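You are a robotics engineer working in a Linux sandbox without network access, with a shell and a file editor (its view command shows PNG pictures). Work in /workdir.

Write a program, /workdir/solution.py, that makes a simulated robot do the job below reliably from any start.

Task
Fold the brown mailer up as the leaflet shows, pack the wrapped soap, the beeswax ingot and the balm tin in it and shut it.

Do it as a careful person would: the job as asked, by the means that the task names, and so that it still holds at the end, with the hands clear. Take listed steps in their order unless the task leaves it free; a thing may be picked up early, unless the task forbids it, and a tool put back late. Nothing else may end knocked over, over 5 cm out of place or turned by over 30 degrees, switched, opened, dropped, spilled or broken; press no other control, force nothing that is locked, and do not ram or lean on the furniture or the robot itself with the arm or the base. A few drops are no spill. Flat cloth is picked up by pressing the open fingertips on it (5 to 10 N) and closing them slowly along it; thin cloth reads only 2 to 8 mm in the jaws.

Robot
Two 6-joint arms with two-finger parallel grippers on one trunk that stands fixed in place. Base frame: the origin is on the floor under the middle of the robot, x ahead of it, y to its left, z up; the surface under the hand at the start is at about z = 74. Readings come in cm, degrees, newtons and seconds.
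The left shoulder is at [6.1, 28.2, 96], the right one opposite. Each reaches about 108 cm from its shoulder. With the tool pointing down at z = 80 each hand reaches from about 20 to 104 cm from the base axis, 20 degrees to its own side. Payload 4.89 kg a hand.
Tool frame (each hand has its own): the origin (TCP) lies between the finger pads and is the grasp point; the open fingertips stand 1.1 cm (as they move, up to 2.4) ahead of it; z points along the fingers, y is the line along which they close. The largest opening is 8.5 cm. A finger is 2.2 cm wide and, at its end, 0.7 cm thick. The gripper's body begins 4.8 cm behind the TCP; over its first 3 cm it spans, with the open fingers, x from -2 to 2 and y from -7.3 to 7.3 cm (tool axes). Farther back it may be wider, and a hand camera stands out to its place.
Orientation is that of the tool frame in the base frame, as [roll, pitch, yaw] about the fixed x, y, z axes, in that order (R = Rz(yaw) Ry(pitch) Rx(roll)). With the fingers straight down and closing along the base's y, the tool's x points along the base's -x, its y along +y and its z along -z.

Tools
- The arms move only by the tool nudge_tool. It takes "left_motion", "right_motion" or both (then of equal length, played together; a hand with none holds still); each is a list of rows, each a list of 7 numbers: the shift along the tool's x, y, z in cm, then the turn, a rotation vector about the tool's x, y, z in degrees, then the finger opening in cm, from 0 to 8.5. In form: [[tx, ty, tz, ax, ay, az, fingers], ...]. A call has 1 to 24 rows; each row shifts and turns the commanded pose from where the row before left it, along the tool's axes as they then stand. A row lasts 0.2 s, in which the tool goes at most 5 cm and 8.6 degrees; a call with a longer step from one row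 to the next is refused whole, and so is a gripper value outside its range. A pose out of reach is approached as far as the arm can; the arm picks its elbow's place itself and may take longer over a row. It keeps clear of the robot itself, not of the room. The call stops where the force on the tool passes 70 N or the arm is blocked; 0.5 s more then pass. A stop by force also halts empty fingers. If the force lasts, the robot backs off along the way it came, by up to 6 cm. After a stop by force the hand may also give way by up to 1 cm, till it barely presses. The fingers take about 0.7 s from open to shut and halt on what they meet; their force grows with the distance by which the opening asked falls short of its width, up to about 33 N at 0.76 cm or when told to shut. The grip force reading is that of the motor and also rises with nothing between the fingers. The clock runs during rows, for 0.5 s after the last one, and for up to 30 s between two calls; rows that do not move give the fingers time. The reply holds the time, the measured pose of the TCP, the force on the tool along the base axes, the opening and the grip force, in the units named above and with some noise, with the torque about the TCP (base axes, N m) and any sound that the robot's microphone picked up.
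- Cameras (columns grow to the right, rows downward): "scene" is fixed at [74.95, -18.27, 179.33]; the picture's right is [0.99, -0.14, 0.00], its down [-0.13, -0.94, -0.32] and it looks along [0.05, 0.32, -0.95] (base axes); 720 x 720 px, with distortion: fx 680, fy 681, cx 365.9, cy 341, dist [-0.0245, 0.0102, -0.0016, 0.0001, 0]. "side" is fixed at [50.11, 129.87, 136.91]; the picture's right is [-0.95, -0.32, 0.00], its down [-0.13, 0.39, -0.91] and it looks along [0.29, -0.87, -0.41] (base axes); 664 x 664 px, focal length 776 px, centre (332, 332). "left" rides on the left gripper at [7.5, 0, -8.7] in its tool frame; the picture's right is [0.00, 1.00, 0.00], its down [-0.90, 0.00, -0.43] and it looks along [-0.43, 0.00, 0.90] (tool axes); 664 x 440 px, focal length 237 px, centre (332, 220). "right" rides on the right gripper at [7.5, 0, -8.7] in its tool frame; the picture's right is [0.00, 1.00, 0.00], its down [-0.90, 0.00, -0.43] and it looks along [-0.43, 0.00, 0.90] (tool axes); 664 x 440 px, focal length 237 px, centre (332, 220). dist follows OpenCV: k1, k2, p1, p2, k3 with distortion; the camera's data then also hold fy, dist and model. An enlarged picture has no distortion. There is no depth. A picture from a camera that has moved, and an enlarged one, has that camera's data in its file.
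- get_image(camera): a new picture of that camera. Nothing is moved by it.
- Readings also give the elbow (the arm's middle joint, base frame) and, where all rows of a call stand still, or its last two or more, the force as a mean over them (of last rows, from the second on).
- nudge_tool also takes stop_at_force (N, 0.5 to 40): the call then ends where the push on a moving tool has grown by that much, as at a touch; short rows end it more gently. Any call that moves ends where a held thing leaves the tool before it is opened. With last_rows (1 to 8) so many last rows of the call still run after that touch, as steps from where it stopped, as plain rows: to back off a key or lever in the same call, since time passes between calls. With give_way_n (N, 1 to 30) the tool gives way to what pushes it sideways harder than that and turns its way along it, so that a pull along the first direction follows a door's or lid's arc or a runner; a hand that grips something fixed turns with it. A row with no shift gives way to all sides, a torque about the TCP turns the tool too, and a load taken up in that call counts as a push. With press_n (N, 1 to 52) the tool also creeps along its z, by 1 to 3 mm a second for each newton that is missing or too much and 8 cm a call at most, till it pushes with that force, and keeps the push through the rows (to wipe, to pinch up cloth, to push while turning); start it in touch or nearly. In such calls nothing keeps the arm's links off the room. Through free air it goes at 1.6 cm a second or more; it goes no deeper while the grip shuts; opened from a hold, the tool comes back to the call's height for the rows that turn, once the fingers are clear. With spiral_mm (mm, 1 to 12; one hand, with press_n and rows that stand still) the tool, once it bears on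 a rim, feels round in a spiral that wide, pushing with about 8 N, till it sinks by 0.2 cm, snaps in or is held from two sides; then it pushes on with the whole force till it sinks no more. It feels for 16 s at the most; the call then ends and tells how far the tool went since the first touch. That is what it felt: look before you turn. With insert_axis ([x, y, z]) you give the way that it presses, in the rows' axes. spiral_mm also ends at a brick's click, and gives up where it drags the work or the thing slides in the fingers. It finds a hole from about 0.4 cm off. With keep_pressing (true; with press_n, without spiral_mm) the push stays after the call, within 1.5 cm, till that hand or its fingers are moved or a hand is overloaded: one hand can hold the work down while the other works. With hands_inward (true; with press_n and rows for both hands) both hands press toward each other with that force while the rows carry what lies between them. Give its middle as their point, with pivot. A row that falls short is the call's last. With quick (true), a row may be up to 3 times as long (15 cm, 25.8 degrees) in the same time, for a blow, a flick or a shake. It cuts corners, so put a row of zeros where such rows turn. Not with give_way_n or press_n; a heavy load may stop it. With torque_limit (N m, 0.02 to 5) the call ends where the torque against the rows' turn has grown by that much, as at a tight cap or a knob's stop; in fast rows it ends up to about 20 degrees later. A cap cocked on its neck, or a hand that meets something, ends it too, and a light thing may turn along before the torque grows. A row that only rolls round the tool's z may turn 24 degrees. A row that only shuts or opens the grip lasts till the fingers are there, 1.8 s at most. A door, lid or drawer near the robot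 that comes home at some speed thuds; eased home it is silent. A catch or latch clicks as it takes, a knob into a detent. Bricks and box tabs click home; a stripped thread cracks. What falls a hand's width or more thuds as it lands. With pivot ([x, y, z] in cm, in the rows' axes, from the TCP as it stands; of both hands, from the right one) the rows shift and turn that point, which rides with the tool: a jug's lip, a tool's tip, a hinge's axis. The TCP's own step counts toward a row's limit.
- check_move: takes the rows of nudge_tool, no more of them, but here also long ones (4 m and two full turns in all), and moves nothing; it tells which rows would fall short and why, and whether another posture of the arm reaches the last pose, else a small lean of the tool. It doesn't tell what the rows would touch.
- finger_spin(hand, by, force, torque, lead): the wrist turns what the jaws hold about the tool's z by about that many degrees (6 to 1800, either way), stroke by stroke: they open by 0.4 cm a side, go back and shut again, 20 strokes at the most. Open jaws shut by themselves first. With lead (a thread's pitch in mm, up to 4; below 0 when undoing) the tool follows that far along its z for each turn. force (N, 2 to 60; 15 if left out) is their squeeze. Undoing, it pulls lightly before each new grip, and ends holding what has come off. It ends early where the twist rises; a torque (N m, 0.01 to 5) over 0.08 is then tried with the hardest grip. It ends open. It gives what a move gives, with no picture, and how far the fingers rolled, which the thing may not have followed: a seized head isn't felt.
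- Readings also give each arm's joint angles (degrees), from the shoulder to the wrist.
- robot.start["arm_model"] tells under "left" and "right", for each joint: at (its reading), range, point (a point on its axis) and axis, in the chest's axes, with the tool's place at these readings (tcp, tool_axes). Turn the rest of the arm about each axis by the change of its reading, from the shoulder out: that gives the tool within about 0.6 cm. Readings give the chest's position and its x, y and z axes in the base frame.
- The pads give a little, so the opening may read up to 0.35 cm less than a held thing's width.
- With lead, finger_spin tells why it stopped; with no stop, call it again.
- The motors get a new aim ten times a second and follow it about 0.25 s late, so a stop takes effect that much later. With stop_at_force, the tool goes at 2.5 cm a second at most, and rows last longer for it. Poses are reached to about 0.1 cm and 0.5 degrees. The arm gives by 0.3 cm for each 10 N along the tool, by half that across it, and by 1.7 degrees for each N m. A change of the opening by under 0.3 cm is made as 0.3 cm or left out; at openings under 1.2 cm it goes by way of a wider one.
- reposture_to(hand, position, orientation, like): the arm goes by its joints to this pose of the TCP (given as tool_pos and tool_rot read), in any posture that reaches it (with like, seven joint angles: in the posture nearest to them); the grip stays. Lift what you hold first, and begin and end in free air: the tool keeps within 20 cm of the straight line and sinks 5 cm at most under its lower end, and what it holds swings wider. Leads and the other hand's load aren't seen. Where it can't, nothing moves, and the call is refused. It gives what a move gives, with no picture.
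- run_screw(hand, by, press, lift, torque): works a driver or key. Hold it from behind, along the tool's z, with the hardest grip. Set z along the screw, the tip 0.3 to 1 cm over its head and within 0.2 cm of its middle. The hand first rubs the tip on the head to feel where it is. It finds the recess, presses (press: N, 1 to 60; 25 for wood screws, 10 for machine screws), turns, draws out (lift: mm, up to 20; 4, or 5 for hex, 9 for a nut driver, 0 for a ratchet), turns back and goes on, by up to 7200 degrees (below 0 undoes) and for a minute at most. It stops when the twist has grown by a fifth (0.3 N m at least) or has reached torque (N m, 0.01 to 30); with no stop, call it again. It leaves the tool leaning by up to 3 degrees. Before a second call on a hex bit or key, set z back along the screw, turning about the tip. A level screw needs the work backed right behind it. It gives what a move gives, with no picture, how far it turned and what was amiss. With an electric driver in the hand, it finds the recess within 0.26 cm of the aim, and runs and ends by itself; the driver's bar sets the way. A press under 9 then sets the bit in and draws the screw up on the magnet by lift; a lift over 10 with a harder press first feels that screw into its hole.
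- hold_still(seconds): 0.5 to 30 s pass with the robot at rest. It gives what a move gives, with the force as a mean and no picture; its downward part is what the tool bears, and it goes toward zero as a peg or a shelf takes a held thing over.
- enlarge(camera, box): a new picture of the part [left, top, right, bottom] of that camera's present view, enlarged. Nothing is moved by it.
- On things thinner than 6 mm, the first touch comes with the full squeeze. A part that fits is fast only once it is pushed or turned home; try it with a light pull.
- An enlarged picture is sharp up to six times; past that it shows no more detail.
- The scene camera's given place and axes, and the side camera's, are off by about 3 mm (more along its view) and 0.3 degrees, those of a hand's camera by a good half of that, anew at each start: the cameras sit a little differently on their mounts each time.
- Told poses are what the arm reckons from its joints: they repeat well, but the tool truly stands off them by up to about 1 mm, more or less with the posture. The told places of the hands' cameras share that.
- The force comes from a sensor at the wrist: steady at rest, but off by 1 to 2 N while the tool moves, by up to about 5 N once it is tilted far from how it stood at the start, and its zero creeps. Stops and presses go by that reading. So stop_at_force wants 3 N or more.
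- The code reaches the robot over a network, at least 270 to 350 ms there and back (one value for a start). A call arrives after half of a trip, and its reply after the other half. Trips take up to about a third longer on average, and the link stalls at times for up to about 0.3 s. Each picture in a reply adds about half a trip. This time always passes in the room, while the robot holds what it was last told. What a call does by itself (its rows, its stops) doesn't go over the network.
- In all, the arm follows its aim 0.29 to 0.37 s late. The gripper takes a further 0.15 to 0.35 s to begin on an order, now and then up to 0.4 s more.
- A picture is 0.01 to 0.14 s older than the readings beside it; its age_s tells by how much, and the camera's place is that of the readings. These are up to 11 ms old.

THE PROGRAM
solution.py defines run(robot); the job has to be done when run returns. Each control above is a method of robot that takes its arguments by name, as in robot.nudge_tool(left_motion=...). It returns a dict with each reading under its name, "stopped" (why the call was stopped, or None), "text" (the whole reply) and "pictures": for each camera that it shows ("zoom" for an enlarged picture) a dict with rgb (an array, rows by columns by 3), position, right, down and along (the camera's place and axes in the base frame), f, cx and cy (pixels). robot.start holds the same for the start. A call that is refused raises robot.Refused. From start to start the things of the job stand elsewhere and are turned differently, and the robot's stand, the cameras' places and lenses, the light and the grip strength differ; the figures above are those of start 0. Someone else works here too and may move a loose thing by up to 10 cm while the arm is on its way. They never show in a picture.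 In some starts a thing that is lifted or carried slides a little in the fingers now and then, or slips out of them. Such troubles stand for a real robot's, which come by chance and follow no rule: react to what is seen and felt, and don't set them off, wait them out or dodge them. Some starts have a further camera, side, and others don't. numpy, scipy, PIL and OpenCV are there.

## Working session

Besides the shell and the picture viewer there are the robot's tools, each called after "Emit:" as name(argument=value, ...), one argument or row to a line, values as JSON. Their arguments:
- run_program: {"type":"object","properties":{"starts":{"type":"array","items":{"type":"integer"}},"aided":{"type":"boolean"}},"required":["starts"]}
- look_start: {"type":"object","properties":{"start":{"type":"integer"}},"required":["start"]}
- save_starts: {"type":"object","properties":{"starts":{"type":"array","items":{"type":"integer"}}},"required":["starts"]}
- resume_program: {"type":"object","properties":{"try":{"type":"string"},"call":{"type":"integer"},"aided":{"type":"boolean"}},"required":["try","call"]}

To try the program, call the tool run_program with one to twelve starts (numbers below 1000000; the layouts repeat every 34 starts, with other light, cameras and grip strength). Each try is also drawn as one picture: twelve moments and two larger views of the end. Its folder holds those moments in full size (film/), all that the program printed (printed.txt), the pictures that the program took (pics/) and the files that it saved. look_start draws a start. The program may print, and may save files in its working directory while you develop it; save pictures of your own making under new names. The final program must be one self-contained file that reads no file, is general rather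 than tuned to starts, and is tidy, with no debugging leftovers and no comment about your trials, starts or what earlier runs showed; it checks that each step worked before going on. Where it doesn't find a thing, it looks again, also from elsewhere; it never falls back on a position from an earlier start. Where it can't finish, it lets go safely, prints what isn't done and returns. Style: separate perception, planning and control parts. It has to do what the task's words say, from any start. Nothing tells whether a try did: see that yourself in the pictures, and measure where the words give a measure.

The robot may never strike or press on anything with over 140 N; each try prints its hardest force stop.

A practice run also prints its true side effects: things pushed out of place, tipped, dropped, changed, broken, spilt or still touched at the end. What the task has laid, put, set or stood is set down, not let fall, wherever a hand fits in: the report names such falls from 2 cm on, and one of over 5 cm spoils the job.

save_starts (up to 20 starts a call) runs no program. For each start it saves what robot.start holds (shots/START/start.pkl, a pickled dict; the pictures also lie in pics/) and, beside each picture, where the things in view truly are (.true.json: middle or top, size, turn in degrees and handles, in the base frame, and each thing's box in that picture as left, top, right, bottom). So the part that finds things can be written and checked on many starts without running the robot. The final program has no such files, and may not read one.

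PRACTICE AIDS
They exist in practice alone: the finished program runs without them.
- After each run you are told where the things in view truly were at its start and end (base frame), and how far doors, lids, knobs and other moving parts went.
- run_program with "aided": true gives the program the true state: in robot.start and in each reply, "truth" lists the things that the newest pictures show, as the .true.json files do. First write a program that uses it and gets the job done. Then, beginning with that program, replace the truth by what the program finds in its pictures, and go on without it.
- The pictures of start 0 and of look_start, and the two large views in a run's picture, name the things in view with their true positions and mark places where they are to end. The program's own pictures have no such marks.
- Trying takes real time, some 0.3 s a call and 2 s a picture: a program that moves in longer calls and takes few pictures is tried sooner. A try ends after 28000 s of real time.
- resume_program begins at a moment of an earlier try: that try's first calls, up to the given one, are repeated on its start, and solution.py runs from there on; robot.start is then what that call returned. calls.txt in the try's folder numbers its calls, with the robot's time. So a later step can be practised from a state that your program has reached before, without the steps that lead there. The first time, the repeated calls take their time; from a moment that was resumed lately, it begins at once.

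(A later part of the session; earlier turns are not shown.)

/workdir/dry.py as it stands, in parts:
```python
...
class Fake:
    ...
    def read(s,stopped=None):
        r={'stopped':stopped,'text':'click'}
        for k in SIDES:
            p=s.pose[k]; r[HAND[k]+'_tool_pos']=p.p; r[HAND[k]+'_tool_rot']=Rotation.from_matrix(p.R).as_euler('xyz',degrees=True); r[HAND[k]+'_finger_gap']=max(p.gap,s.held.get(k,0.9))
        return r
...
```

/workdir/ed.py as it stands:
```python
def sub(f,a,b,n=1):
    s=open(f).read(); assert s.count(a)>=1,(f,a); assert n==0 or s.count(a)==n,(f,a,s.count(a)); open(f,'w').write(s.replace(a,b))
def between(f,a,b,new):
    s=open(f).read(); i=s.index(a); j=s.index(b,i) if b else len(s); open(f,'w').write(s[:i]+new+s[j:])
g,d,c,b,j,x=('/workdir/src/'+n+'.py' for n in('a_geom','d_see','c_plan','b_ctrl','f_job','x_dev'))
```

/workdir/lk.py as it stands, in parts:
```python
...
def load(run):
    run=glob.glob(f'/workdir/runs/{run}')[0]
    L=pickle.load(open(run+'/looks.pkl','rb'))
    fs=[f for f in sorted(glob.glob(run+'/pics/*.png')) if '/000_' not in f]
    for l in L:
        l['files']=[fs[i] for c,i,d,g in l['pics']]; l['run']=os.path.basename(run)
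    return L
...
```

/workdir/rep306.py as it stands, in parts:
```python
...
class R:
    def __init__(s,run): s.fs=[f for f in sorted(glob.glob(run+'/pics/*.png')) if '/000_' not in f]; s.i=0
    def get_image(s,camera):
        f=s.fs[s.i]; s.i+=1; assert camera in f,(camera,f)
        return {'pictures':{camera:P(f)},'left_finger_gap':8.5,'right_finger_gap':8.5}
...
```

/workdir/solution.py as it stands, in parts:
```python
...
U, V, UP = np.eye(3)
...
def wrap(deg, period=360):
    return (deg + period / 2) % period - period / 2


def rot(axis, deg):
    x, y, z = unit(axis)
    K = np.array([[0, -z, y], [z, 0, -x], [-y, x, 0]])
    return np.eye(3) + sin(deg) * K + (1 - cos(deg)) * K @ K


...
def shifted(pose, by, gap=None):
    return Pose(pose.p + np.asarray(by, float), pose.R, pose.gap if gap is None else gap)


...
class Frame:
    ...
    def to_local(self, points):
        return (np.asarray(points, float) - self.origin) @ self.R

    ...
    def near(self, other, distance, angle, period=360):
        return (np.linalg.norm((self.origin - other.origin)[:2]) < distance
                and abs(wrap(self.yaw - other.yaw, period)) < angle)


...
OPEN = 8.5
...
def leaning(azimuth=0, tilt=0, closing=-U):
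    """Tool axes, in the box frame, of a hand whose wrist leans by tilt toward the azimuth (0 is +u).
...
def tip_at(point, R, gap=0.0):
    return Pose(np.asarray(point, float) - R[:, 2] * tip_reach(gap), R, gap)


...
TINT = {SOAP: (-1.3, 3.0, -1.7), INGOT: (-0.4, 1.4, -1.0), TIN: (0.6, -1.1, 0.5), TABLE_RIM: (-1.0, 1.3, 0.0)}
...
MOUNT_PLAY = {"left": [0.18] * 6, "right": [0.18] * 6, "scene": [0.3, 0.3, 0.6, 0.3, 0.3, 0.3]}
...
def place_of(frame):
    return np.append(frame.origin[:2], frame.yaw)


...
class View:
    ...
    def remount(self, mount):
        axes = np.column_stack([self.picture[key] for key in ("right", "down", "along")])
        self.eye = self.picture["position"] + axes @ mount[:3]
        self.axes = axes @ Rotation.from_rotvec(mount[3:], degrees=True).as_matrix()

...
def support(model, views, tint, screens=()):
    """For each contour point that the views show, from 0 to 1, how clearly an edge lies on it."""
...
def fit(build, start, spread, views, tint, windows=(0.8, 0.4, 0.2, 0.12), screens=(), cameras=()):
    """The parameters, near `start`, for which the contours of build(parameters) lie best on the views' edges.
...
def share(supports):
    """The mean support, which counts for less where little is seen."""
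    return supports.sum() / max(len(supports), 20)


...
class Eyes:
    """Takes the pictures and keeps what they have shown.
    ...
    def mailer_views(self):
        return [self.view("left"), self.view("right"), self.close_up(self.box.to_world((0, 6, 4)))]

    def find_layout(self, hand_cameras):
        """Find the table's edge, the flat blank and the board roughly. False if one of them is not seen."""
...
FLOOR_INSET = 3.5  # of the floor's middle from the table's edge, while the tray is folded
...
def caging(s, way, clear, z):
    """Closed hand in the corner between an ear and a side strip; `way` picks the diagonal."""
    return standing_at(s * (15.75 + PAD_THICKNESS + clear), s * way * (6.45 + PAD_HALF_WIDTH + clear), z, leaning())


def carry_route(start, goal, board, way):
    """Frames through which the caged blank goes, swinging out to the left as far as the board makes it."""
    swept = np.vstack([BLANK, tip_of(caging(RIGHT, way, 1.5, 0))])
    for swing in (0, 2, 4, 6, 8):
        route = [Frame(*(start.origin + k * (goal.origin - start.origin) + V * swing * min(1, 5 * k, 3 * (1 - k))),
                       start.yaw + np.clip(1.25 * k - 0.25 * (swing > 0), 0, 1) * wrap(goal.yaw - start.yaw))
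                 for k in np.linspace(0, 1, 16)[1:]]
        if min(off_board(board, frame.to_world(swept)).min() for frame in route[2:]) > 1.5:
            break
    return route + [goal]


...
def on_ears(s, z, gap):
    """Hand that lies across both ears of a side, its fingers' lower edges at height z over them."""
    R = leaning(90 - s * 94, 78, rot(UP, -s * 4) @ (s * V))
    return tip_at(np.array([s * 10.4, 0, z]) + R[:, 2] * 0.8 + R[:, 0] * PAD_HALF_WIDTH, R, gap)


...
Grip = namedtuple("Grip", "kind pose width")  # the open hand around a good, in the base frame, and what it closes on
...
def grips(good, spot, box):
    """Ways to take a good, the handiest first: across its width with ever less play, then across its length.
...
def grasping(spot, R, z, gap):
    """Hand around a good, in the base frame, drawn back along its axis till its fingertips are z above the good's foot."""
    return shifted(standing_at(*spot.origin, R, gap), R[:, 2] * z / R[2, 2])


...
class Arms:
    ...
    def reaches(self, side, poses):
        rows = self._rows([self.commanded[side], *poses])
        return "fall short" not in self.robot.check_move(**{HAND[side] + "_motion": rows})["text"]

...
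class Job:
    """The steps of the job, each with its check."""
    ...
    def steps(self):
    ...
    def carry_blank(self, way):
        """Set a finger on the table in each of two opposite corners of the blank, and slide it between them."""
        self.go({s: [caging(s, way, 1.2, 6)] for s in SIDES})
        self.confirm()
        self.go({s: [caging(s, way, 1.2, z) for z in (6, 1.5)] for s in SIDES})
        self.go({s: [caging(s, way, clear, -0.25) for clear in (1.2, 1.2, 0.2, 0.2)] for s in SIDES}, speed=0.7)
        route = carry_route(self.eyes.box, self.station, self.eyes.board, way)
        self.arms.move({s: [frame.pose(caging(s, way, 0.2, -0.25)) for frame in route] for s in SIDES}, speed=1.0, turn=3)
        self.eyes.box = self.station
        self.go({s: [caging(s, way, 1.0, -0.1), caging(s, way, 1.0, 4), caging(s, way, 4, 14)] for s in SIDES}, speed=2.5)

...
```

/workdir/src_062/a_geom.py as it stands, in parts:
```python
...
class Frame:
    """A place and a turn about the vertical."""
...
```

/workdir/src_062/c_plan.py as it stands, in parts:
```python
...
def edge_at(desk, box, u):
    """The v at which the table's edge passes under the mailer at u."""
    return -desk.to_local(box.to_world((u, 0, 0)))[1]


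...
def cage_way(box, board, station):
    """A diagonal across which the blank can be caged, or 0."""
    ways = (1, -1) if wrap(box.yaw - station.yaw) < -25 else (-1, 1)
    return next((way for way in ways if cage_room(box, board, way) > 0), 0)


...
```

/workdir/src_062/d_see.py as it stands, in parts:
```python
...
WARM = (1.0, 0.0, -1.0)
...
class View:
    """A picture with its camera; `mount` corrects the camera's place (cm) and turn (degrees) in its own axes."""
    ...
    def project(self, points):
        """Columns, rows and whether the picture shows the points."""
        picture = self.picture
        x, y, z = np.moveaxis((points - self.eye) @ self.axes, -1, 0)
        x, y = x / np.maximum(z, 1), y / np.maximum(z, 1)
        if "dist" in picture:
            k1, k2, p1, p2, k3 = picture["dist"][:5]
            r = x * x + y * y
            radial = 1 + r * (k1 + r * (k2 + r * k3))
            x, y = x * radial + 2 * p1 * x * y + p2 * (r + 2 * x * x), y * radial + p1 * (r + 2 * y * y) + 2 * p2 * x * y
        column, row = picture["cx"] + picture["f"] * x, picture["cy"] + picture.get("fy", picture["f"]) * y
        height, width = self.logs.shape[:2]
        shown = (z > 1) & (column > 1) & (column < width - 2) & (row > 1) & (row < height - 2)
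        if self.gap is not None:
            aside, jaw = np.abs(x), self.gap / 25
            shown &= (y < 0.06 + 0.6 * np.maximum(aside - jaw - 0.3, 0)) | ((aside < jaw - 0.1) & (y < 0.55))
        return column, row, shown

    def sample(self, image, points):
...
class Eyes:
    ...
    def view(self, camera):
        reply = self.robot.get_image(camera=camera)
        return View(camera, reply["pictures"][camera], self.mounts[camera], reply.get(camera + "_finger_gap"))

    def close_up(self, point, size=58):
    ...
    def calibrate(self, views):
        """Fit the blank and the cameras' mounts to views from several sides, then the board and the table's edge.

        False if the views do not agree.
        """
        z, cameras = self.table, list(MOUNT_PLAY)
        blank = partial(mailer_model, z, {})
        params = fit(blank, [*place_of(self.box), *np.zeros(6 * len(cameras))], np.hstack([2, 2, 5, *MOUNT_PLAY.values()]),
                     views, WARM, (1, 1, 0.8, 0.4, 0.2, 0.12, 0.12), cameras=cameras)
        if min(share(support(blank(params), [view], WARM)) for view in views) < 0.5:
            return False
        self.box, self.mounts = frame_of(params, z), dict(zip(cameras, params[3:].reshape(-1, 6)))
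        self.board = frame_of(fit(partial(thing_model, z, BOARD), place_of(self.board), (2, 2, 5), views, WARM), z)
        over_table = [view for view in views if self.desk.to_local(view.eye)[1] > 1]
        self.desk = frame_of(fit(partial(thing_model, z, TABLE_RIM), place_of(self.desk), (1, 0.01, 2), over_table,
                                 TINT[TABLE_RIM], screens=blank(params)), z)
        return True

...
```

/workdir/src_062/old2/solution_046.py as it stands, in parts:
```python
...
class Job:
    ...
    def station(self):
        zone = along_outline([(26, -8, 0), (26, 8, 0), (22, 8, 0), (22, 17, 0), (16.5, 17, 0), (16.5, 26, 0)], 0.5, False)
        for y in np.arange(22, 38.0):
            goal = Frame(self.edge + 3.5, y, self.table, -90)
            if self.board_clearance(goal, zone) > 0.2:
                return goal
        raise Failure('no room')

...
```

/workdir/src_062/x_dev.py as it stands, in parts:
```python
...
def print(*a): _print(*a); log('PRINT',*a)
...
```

```bash
cd /workdir; ./mk final; cmp solution.py final_063.py && echo restored; python3 - <<'E'
import pickle,glob,collections
c=collections.Counter()
for f in glob.glob('runs/0[3-6]*/looks.pkl'):
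    try: L=pickle.load(open(f,'rb'))
    except Exception as e: continue
    for l in L:
        for p in l['pics']:
            if p[0]!='scene': c[p[3] is None]+=1
print('gap is None:',c)
E
cat > calstat.py <<'E'
import sys,glob,numpy as np,cv2
from functools import partial
from rep306 import S,R
from multiprocessing import Pool
def one(run):
    cv2.setNumThreads(1)
    r=R(run); e=S.Eyes(r)
    try:
        e.find_layout(()); views=e.mailer_views()+e.mailer_views()
    except (AssertionError,IndexError) as x: return None
    for v in views: v.gap=None
    z=73.96
    cameras=list(S.MOUNT_PLAY); blank=partial(S.mailer_model,z,{})
    def go(start):
        for v in views: v.remount(np.zeros(6))
        params=S.fit(blank,[*start,*np.zeros(18)],np.hstack([2,2,5,*S.MOUNT_PLAY.values()]),views,S.WARM,(1,1,0.8,0.4,0.2,0.12,0.12),cameras=cameras)
        return params,[S.share(S.support(blank(params),[v],S.WARM)) for v in views]
    p,good=go(S.place_of(e.box))
    off=[S.share(S.support(blank(p[:3]+[0.7,0.7,0]),[v],S.WARM)) for v in views]
    _,flip=go(p[:3]+[0,0,180])
    _,far=go(p[:3]+[6,5,15])
    return run,good,off,flip,far
if __name__=='__main__':
    runs=sorted(sum((glob.glob('runs/'+p+'*') for p in sys.argv[1:]),[]))
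    with Pool(2) as p: res=[x for x in p.map(one,runs) if x]
    np.set_printoptions(precision=2,suppress=True,linewidth=200)
    for k,n in enumerate(('right fit','1 cm off','flipped','far start'),1):
        a=np.array([r[k] for r in res])
        print(n,len(a),'min:',np.sort(a.min(1))[[0,1,2,3,len(a)//2,-3,-2,-1]],'mean:',np.sort(a.mean(1))[[0,1,2,len(a)//2,-3,-2,-1]])
E
OMP_NUM_THREADS=1 OPENBLAS_NUM_THREADS=1 timeout 560 python3 calstat.py 057 061 062 063
```

```text
1601 solution.py
restored
gap is None: Counter({True: 4495, False: 881})
right fit 48 min: [0.47 0.51 0.59 0.6  0.71 0.77 0.77 0.77] mean: [0.78 0.79 0.79 0.85 0.87 0.88 0.89]
1 cm off 48 min: [0.06 0.06 0.06 0.06 0.12 0.26 0.3  0.31] mean: [0.09 0.1  0.11 0.16 0.36 0.36 0.37]
flipped 48 min: [0.25 0.25 0.25 0.26 0.37 0.44 0.44 0.44] mean: [0.44 0.45 0.46 0.51 0.55 0.55 0.55]
far start 48 min: [0.   0.   0.   0.01 0.05 0.08 0.08 0.09] mean: [0.04 0.05 0.05 0.09 0.11 0.11 0.11]
```

```bash
cd /workdir; python3 - <<'E'
import pickle,glob,collections
c=collections.defaultdict(collections.Counter)
for f in sorted(glob.glob('runs/0[0-6]*/looks.pkl')):
    try: L=pickle.load(open(f,'rb'))
    except Exception as e: continue
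    for l in L:
        for p in l['pics']:
            if p[0]!='scene': c[f[5:8]][p[3] is None]+=1
print(' '.join(f"{k}:{v[True]}/{v[False]}" for k,v in c.items()))
E
for r in $(ls -d runs/0[3-6]*/ | awk -F_ '!s[$1]++'); do echo -n "${r:5:3} "; grep -h -A3 "def view(self" $r/solution.py | grep "View(" | cut -c1-150; done | uniq -f1; grep -n "gap" src/d_see.py
```

```text
045:0/168 046:0/713 048:280/0 051:448/0 052:11/0 053:23/0 054:46/0 055:194/0 056:71/0 057:1142/0 058:20/0 059:2/0 060:12/0 061:1116/0 062:1130/0
030 031 032 033 034 035 036 037 038 039 040 041 042 043 044 045 046 047         return View(camera, reply["pictures"][camera], self.mounts[camera], reply.get(camera + "_finger_gap"))
048         return View(camera, reply["pictures"][camera], self.mounts[camera], reply.get(camera + "_finger_gap"))
51:    def __init__(self, camera, picture, mount, gap=None):
52:        self.camera, self.picture, self.gap = camera, picture, gap
74:        if self.gap is not None:
75:            aside, jaw = np.abs(x), self.gap / 25
245:        return View(camera, reply["pictures"][camera], self.mounts[camera], reply.get(camera + "_finger_gap"))
```

```bash
cd /workdir; python3 - <<'E'
import re,glob,collections,numpy as np
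for pre in (('045','046'),('057','061','062')):
    d=collections.defaultdict(list)
    for p in pre:
        for f in glob.glob(f'runs/{p}*/log.txt'):
            for l in open(f):
                if ' LOOK ' in l:
                    w=l.split(); v=[float(x) for x in re.findall(r' =(\d\.\d+)',l)]
                    if v: d[w[2],w[3]].append(min(v))
    print(pre)
    for k,v in sorted(d.items(),key=lambda kv:min(kv[1])): print('  ',k,len(v),np.sort(v)[:4],np.median(v).round(2))
E
grep -m3 "watch" runs/062_start224/log.txt | cut -c1-250
```

```text
('045', '046')
('057', '061', '062')
   ('seek<pack', 'right') 230 [0.18 0.26 0.29 0.3 ] 0.91
   ('pick<fetch', 'right') 124 [0.44 0.53 0.56 0.58] 0.96
   ('confirm<raise_back', 'watch') 36 [0.5  0.52 0.52 0.53] 0.55
   ('confirm<hold_floor', 'watch') 372 [0.5  0.51 0.51 0.54] 0.7
   ('confirm<roll_strip', 'watch') 72 [0.51 0.55 0.58 0.6 ] 0.74
   ('confirm<pinch_wall', 'watch') 151 [0.54 0.56 0.62 0.64] 0.82
   ('confirm<lift_strip', 'watch') 72 [0.57 0.6  0.61 0.62] 0.74
   ('confirm<stow', 'watch') 106 [0.58 0.6  0.62 0.63] 0.78
   ('survey', 'calibrate') 36 [0.6  0.62 0.63 0.64] 0.72
   ('inspect<settle', 'watch') 94 [0.62 0.63 0.66 0.67] 0.77
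   ('confirm<carry_blank', 'watch') 42 [0.63 0.63 0.64 0.66] 0.7
   ('inspect', 'watch') 356 [0.64 0.64 0.66 0.66] 0.81
   ('pick<fetch', 'fit_good') 112 [0.7  0.71 0.74 0.75] 0.98
   ('seek<pack', 'scene') 4 [0.73 0.89 0.97 0.98] 0.93
   ('confirm<shut', 'watch') 47 [0.75 0.78 0.79 0.81] 0.87
   ('inspect<pack', 'watch') 18 [0.77 0.77 0.79 0.8 ] 0.83
   ('confirm<tuck_flap', 'watch') 23 [0.77 0.79 0.79 0.8 ] 0.84
[17] LOOK confirm<carry_blank watch s0.70 241 =0.70 -> True [ 71.43  28.97 256.7 ] err [-0.01 -0.01] -0.2 
[26] LOOK inspect<settle watch s0.85 409 =0.75 -> True [ 60.91  25.47 -89.71] err [-0.01 -0.01] -0.0 
[38] LOOK confirm<raise_back watch s0.31 -148 -148 145 -176 -104 -148 145 -176 =0.54 -> True [ 60.7   25.34 -90.32] err [-0.   -0.04] 0.0 back=28:29(29)
```

```bash
cd /workdir; python3 - <<'E'
exec(open('ed.py').read())
sub(d,'''    def __init__(self, camera, picture, mount, gap=None):
        self.camera, self.picture, self.gap = camera, picture, gap
''','''    def __init__(self, camera, picture, mount):
        self.camera, self.picture = camera, picture
''')
sub(d,'''        shown = (z > 1) & (column > 1) & (column < width - 2) & (row > 1) & (row < height - 2)
        if self.gap is not None:
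            aside, jaw = np.abs(x), self.gap / 25
            shown &= (y < 0.06 + 0.6 * np.maximum(aside - jaw - 0.3, 0)) | ((aside < jaw - 0.1) & (y < 0.55))
        return column, row, shown
''','''        return column, row, (z > 1) & (column > 1) & (column < width - 2) & (row > 1) & (row < height - 2)
''')
sub(d,'''        reply = self.robot.get_image(camera=camera)
        return View(camera, reply["pictures"][camera], self.mounts[camera], reply.get(camera + "_finger_gap"))
''','''        return View(camera, self.robot.get_image(camera=camera)["pictures"][camera], self.mounts[camera])
''')
sub(d,'''        if min(share(support(blank(params), [view], WARM)) for view in views) < 0.5:
''','''        if np.mean([share(support(blank(params), [view], WARM)) for view in views]) < 0.65:
''')
E
./mk final; awk 'length>124{print FILENAME":"FNR": "length": "$0}' src/{a_geom,d_see,c_plan,b_ctrl,f_job}.py
for s in 226 254; do echo == $s; grep -E "LOOK|PRINT" runs/062_start$s/log.txt | sed -E 's/ s[0-9.]+( -?[0-9]+)+//' | cut -c1-170 | awk '/lift_strip/{exit} {print}' | grep -v "confirm<hold_floor" | head -22; done
```

```text
1596 solution.py
src/a_geom.py:156: 126:     wing = [(9.2, 13.45), (10.4, 13.73), (11.55, 14.33), (12.66, 15.35), (13.9, 16.9), (15, 18.55), (15, 22.87), (9.2, 24.97)]
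src/d_see.py:328: 128:             best = {good: search(partial(thing_model, z, good), [view], TINT[good], centres, np.arange(0, good.period, 15), 0.7)
src/c_plan.py:186: 131:     return [Grip((across, tilt), grasping(spot, rot(axis, lean) @ rot(UP, box.yaw + turn) @ leaning(-90, tilt), 0, opening), width)
src/c_plan.py:194: 127:     return sorted(grips(good, spot, box), key=lambda grip: tried.count(grip.kind) // 2 - min(room(grip.pose, obstacles), 0.05))
src/c_plan.py:212: 131:     return min(np.max([np.abs(x - middle) - dx, np.abs(y) - dy, z - end], 0).min() for middle, dx, dy, end in (jaws, *HAND_BLOCKS))
src/f_job.py:278: 125:             self.go({-s: [tip_at((-s * 16, -4, 12), leaning(180, 30), OPEN), shifted(on_ears(-s, 10, OPEN), (-s * 6, -2, 0)),
src/f_job.py:284: 125:             self.go({-s: [on_ears(-s, z, gap) for z, gap in ((6.9, 8.5), (6.6, 7.5), (6.25, 6.5), (5.95, 5.6))]}, speed=0.15)
src/f_job.py:301: 134:         self.go({s: [astride(s, 1.6, 4)] * 2 + [shifted(astride(s, 9, 4), (0, -3, 0)), tip_at((s * 20, -6, 14), leaning(-90, 10), 4)],
src/f_job.py:346: 131:         for point in (likely, eyes.box.origin, *(eyes.board.origin + (x, y, 0) for x, y in ((0, 0), (-14, 6), (14, 6), (0, -14)))):
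src/f_job.py:365: 125:         grip = next((grip for grip in ways if arms.reaches(RIGHT, [grasping(spot, grip.pose.R, 13, OPEN), grip.pose])), None)
== 226
[2] LOOK survey find_layout s0.47 s0.90 s0.99 -> True [ 73.    22.43 300.  ] err [ 0.71 -0.13] 2.2 desk [ 56.5   0.  -90. ] board [ 74.5  -17.28  36.  ] table 74.00
[13] LOOK survey calibrate =0.74 =0.80 =0.85 =0.94 =0.95 =0.83 -> True [ 72.81  23.17 297.6 ] err [-0.03  0.05] -0.2 desk [ 57.11   0.   -90.05] board [ 74.   -16.96  34.
[17] LOOK confirm<carry_blank watch =0.69 -> True [ 72.83  23.17 297.58] err [-0.02  0.07] -0.2 
[26] LOOK inspect<settle watch =0.77 -> True [ 61.24  22.14 -88.89] err [-0.1   0.02] -0.3 
[30] LOOK confirm<carry_blank watch =0.67 -> True [ 61.27  22.12 -88.87] err [-0.07  0.05] -0.2 
[38] LOOK inspect<settle watch =0.77 -> True [ 61.13  22.15 -89.33] err [-0.11  0.01] -0.1 
[42] LOOK confirm<carry_blank watch =0.66 -> True [ 61.14  22.12 -89.31] err [-0.08  0.02] -0.0 
[50] LOOK inspect<settle watch =0.77 -> True [ 61.02  22.06 -89.62] err [-0.1   0.02] -0.1 
[62] LOOK confirm<raise_back watch =0.55 -> True [ 60.78  21.95 -90.26] err [-0.11  0.03] 0.1 back=28:28(29)
[73] LOOK inspect watch =0.73 -> True [ 60.72  21.9  -90.2 ] err [-0.08  0.02] -0.2 back=78:79(79)
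[91] LOOK inspect watch =0.69 -> True [ 60.9   22.   -89.59] err [-0.16  0.  ] -0.1 front=81:80(82)
[114] LOOK inspect watch =0.75 -> True [ 60.99  21.99 -89.62] err [-0.11 -0.01] -0.1 Lfear=84:86(84) Lbear=82:83(82)
[137] LOOK inspect watch =0.76 -> True [ 61.11  21.99 -89.6 ] err [-0.13  0.01] -0.1 Rfear=84:85(85) Rbear=82:82(82)
== 254
[2] LOOK survey find_layout s0.46 s0.90 s1.00 -> True [ 70.    31.35 260.  ] err [ 0.93 -0.84] 1.1 desk [ 56.5   0.  -90. ] board [ 87.7 -11.3 126. ] table 74.00
[13] LOOK survey calibrate =0.73 =0.60 =0.89 =0.96 =0.94 =0.89 -> True [ 70.94  32.24 258.65] err [-0.13 -0.09] -0.2 desk [ 56.89  -0.   -90.23] board [ 87.64 -12.16 126.
[17] LOOK confirm<carry_blank watch =0.67 -> True [ 70.95  32.23 258.61] err [-0.12 -0.08] -0.3 
[26] LOOK inspect<settle watch =0.77 -> True [ 60.93  22.28 -89.44] err [-0.17 -0.09] -0.3 
[30] LOOK confirm<carry_blank watch =0.63 -> True [ 60.94  22.3  -89.55] err [-0.18 -0.07] -0.4 
[38] LOOK inspect<settle watch =0.77 -> True [ 60.94  22.32 -89.6 ] err [-0.16 -0.16] -0.1 
[42] LOOK confirm<carry_blank watch =0.63 -> True [ 60.95  22.33 -89.7 ] err [-0.17 -0.14] -0.2 
[50] LOOK inspect<settle watch =0.76 -> True [ 60.92  22.31 -89.69] err [-0.17 -0.1 ] -0.2 
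[62] LOOK confirm<raise_back watch =0.52 -> True [ 60.94  22.27 -90.26] err [-0.19 -0.08] -0.1 back=28:29(29)
[73] LOOK inspect watch =0.70 -> True [ 60.85  22.17 -90.27] err [-0.09 -0.15] -0.3 back=78:80(80)
[91] LOOK inspect watch =0.69 -> True [ 61.02  22.2  -89.77] err [-0.12 -0.16] -0.3 front=81:82(82)
[114] LOOK inspect watch =0.73 -> True [ 61.09  22.27 -89.75] err [-0.11 -0.11] -0.3 Lfear=84:86(85) Lbear=82:82(82)
[137] LOOK inspect watch =0.73 -> True [ 61.14  22.3  -89.79] err [-0.16 -0.16] -0.3 Rfear=84:87(86) Rbear=82:85(83)
```

```bash
cd /workdir; python3 - <<'E'
import pickle,glob,numpy as np
from rep306 import S
rows=[]
for f in sorted(glob.glob('runs/057*/looks.pkl')+glob.glob('runs/06[12]*/looks.pkl')):
    L=pickle.load(open(f,'rb')); o=[]; way=None
    for l in L:
        a=l['after']
        if not a['station']: continue
        desk,box,st,board=(S.Frame(*a[k]) for k in ('desk','box','station','board'))
        e=[S.edge_at(desk,box,u)+3.5 for u in (-23,23)]
        if l['tag'].startswith('confirm<carry_blank'): way=S.cage_way(box,board,st)
        if l['tag'].startswith('inspect<settle') and not any(a['folds'].values()): o.append(f"w{way:+d} {e[0]:+.2f} {e[1]:+.2f}")
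        if l['tag'].startswith('inspect<settle') and a['folds'].get('back') and not a['folds'].get(('inner',-1)): o.append('DRAG')
        if l['tag'].startswith('confirm<lift_strip'): o.append(f"lift {e[0]:+.2f} {e[1]:+.2f}")
    print(f[14:17],' | '.join(o))
E
```

```text
200 w-1 -0.14 -0.19 | lift -0.34 -0.57 | lift -0.84 -1.23
201 w-1 -0.21 +0.22 | lift -0.55 +0.33 | lift -0.97 +0.03
202 w-1 -0.38 -0.21 | lift -0.60 -0.39 | lift -1.14 +1.37
203 w-1 -0.05 -0.16 | lift -0.10 -0.89 | lift -0.27 -1.06
204 w-1 -0.16 -0.34 | lift -0.26 -0.82 | lift -0.63 -1.19
205 w-1 -0.23 -0.51 | lift -0.37 -0.84 | lift -0.63 -1.22
206 w-1 -0.21 -0.56 | lift -0.44 -0.95 | lift -0.80 -1.06
207 w-1 -0.15 -0.20 | lift -0.36 -0.58 | lift -0.63 -0.96
208 w-1 +0.06 -0.36 | lift +0.01 -0.62 | lift -0.28 -0.91
209 w-1 +0.11 +0.18 | lift -0.16 +0.04 | lift -0.42 -0.25
210 w-1 -0.12 -0.78 | w-1 -0.20 -0.57 | lift -0.35 -0.87 | lift -0.65 -0.82
211 w+1 +0.33 -0.10 | lift -0.06 +0.05 | lift -0.50 -0.30
212 w+1 -0.36 -0.26 | lift -0.65 +0.47 | lift -1.00 -0.00
213 w-1 -0.16 -0.16 | lift -0.37 -0.53 | lift -1.24 -0.91Traceback (most recent call last):
  File "<stdin>", line 12, in <module>
TypeError: unsupported format string passed to NoneType.__format__
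```

```bash
cd /workdir; cat > edges.py <<'E'
import pickle,glob,sys,numpy as np
from rep306 import S
for f in sorted(sum((glob.glob(f'runs/{p}*/looks.pkl') for p in sys.argv[1:]),[])):
    L=pickle.load(open(f,'rb')); o=[]; way=0
    for l in L:
        a=l['after']
        if not a['station']: continue
        desk,box,st,board=(S.Frame(*a[k]) for k in ('desk','box','station','board'))
        e=[S.edge_at(desk,box,u)+3.5 for u in (-23,23)]
        if l['tag'].startswith('confirm<carry_blank'): way=S.cage_way(box,board,st)
        if l['tag'].startswith('inspect<settle') and not any(a['folds'].values()): o.append(f"w{way:+d} {e[0]:+.2f} {e[1]:+.2f}")
        if l['tag'].startswith('inspect<settle') and a['folds'].get('back') and not a['folds'].get(('inner',-1)): o.append('MOVE')
        if l['tag'].startswith('confirm<lift_strip'): o.append(f"lift {e[1-sum(x.startswith('lift') for x in o)%2]:+.2f}")
    print(f[14:17],' | '.join(o))
E
python3 edges.py 061 062
```

```text
212 w+1 -0.36 -0.26 | lift +0.47 | lift -1.00
213 w-1 -0.16 -0.16 | lift -0.53 | lift -1.24
214 w+0 +1.63 -26.44 | w-1 -0.24 -0.49 | lift -0.79 | lift -0.66
215 w+0 +7.94 -26.04 | w-1 -0.18 +0.08 | lift -0.25 | lift -0.65
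216 w+1 -0.35 -0.19 | lift +0.17 | lift -0.88
217 w-1 +0.32 +0.18 | lift -0.31 | lift -0.02
218 w-1 -0.05 -0.14 | lift -0.77 | lift -0.29
219 w-1 -0.05 -0.76 | w-1 -0.08 -0.57 | lift -0.92 | lift -0.57
220 w-1 -0.07 -0.05 | lift -0.11 | lift -0.88
221 w-1 -0.10 -0.36 | lift -0.68 | lift -0.56
222 w-1 -0.10 -0.08 | lift -0.36 | lift -0.54
223 w+0 +8.87 -23.36 | w-1 -0.03 -0.59 | lift -0.81 | lift -0.76
224 w-1 -0.27 -0.56 | lift -0.70 | lift -0.58
225 w-1 -0.29 +0.24 | lift -0.09 | lift -0.73
226 w-1 -0.15 -1.08 | w-1 -0.22 -0.79 | w-1 -0.21 -0.56 | lift -0.74 | lift -0.38
227 w+0 +9.11 -24.02 | w-1 +0.02 -0.45 | lift -0.64 | lift -0.96
228 w-1 -0.11 -0.23 | lift -0.50 | lift -0.96
229 w+0 +9.15 -29.36 | w-1 -0.33 -0.38 | lift -0.33 | lift -1.20
230 w-1 -0.19 +0.37 | lift +0.19 | lift -0.55
231 w-1 -0.22 -0.34 | lift -0.50 | lift -0.94
232 w-1 -0.13 -0.19 | lift -0.56 | lift -0.66
233 w+1 +0.31 -0.09 | lift -0.43 | lift -0.10
249 w+0 +8.15 -25.68 | w-1 -0.13 -0.17 | lift -0.68 | lift -0.46
254 w-1 -0.13 -0.76 | w-1 -0.20 -0.71 | w-1 -0.22 -0.66 | lift -1.01 | lift -1.06
```

```bash
cd /workdir; python3 - <<'E'
exec(open('ed.py').read())
sub(c,'''def carry_route(start, goal, board, way):
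''','''def past(start, goal):
    """The cage has play, so a blank that lies just short of its goal is aimed past it."""
    extra = 0.7 * start.near(goal, 2, 5)
    return Frame(*(goal.origin + extra * (goal.origin - start.origin)), goal.yaw + extra * wrap(goal.yaw - start.yaw))


def carry_route(start, goal, board, way):
''')
sub(j,'''        route = carry_route(self.eyes.box, self.station, self.eyes.board, way)
''','''        route = carry_route(self.eyes.box, past(self.eyes.box, self.station), self.eyes.board, way)
''')
sub(j,'''speed=1.0, turn=3)
        self.eyes.box = self.station
        self.go({s: [caging(s, way, 1.0, -0.1)''','''speed=1.0, turn=3)
        self.eyes.box = route[-1]
        self.go({s: [caging(s, way, 1.0, -0.1)''')
sub(g,'''(12.66, 15.35), (13.9, 16.9), (15, 18.55), (15, 22.87), (9.2, 24.97)]''','''(12.66, 15.35), (13.9, 16.9),
            (15, 18.55), (15, 22.87), (9.2, 24.97)]''')
sub(d,'''[view], TINT[good], centres, np.arange(0, good.period, 15), 0.7)''','''[view], TINT[good],
                                 centres, np.arange(0, good.period, 15), 0.7)''')
sub(c,'''    return [Grip((across, tilt), grasping(spot, rot(axis, lean) @ rot(UP, box.yaw + turn) @ leaning(-90, tilt), 0, opening), width)
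''','''    return [Grip((across, tilt),
                 grasping(spot, rot(axis, lean) @ rot(UP, box.yaw + turn) @ leaning(-90, tilt), 0, opening), width)
''')
sub(c,'''    return sorted(grips(good, spot, box), key=lambda grip:''','''    return sorted(grips(good, spot, box),
                  key=lambda grip:''')
sub(c,'''z - end], 0).min() for middle''','''z - end], 0).min()
               for middle''')
sub(j,'''OPEN), shifted(on_ears(-s, 10, OPEN), (-s * 6, -2, 0)),
                          on_ears(-s, 9, OPEN), on_ears(-s, 7.8, OPEN)]})''','''OPEN),
                          shifted(on_ears(-s, 10, OPEN), (-s * 6, -2, 0)),
                          on_ears(-s, 9, OPEN), on_ears(-s, 7.8, OPEN)]})''')
sub(j,'''(5.95, 5.6))]}, speed=0.15)''','''(5.95, 5.6))]},
                    speed=0.15)''')
sub(j,'''(0, -3, 0)), tip_at((s * 20, -6, 14), leaning(-90, 10), 4)],''','''(0, -3, 0)),
                                                tip_at((s * 20, -6, 14), leaning(-90, 10), 4)],''')
sub(j,'''        for point in (likely, eyes.box.origin, *(eyes.board.origin + (x, y, 0) for x, y in ((0, 0), (-14, 6), (14, 6), (0, -14)))):
''','''        by_board = [eyes.board.origin + (x, y, 0) for x, y in ((0, 0), (-14, 6), (14, 6), (0, -14))]
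        for point in (likely, eyes.box.origin, *by_board):
''')
sub(j,'''        grip = next((grip for grip in ways if arms.reaches(''','''        grip = next((grip for grip in ways
                     if arms.reaches(''')
E
cat > src/e_survey.py <<'E'


def run(robot):
    job = Job(robot)
    inspect = job.inspect
    def looked(*a):
        inspect(*a)
        print("edge", [round(float(edge_at(job.eyes.desk, job.eyes.box, u) + FLOOR_INSET), 2) for u in (-23, 23)],
              "u", round(float(job.station.to_local(job.eyes.box.origin)[0]), 2))
    job.inspect = looked
    for _, step in job.steps()[:2]:
        step()
E
./mk final; cp solution.py final_065.py; diff <(python3 -c "import ast;print(ast.unparse(ast.parse(open('final_063.py').read())))") <(python3 -c "import ast;print(ast.unparse(ast.parse(open('solution.py').read())))") | cut -c1-170; cat src/e_survey.py >> solution.py
```

```text
1612 solution.py
282,283c282,283
<     def __init__(self, camera, picture, mount, gap=None):
<         self.camera, self.picture, self.gap = (camera, picture, gap)
---
>     def __init__(self, camera, picture, mount):
>         self.camera, self.picture = (camera, picture)
304,308c304
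<         shown = (z > 1) & (column > 1) & (column < width - 2) & (row > 1) & (row < height - 2)
<         if self.gap is not None:
<             aside, jaw = (np.abs(x), self.gap / 25)
<             shown &= (y < 0.06 + 0.6 * np.maximum(aside - jaw - 0.3, 0)) | (aside < jaw - 0.1) & (y < 0.55)
<         return (column, row, shown)
---
>         return (column, row, (z > 1) & (column > 1) & (column < width - 2) & (row > 1) & (row < height - 2))
462,463c458
<         reply = self.robot.get_image(camera=camera)
<         return View(camera, reply['pictures'][camera], self.mounts[camera], reply.get(camera + '_finger_gap'))
---
>         return View(camera, self.robot.get_image(camera=camera)['pictures'][camera], self.mounts[camera])
498c493
<         if min((share(support(blank(params), [view], WARM)) for view in views)) < 0.5:
---
>         if np.mean([share(support(blank(params), [view], WARM)) for view in views]) < 0.65:
602a598,602
> def past(start, goal):
>     """The cage has play, so a blank that lies just short of its goal is aimed past it."""
>     extra = 0.7 * start.near(goal, 2, 5)
>     return Frame(*goal.origin + extra * (goal.origin - start.origin), goal.yaw + extra * wrap(goal.yaw - start.yaw))
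> 
1061c1061
<         route = carry_route(self.eyes.box, self.station, self.eyes.board, way)
---
>         route = carry_route(self.eyes.box, past(self.eyes.box, self.station), self.eyes.board, way)
1063c1063
<         self.eyes.box = self.station
---
>         self.eyes.box = route[-1]
1207c1207,1208
<         for point in (likely, eyes.box.origin, *(eyes.board.origin + (x, y, 0) for x, y in ((0, 0), (-14, 6), (14, 6), (0, -14)))):
---
>         by_board = [eyes.board.origin + (x, y, 0) for x, y in ((0, 0), (-14, 6), (14, 6), (0, -14))]
>         for point in (likely, eyes.box.origin, *by_board):
```

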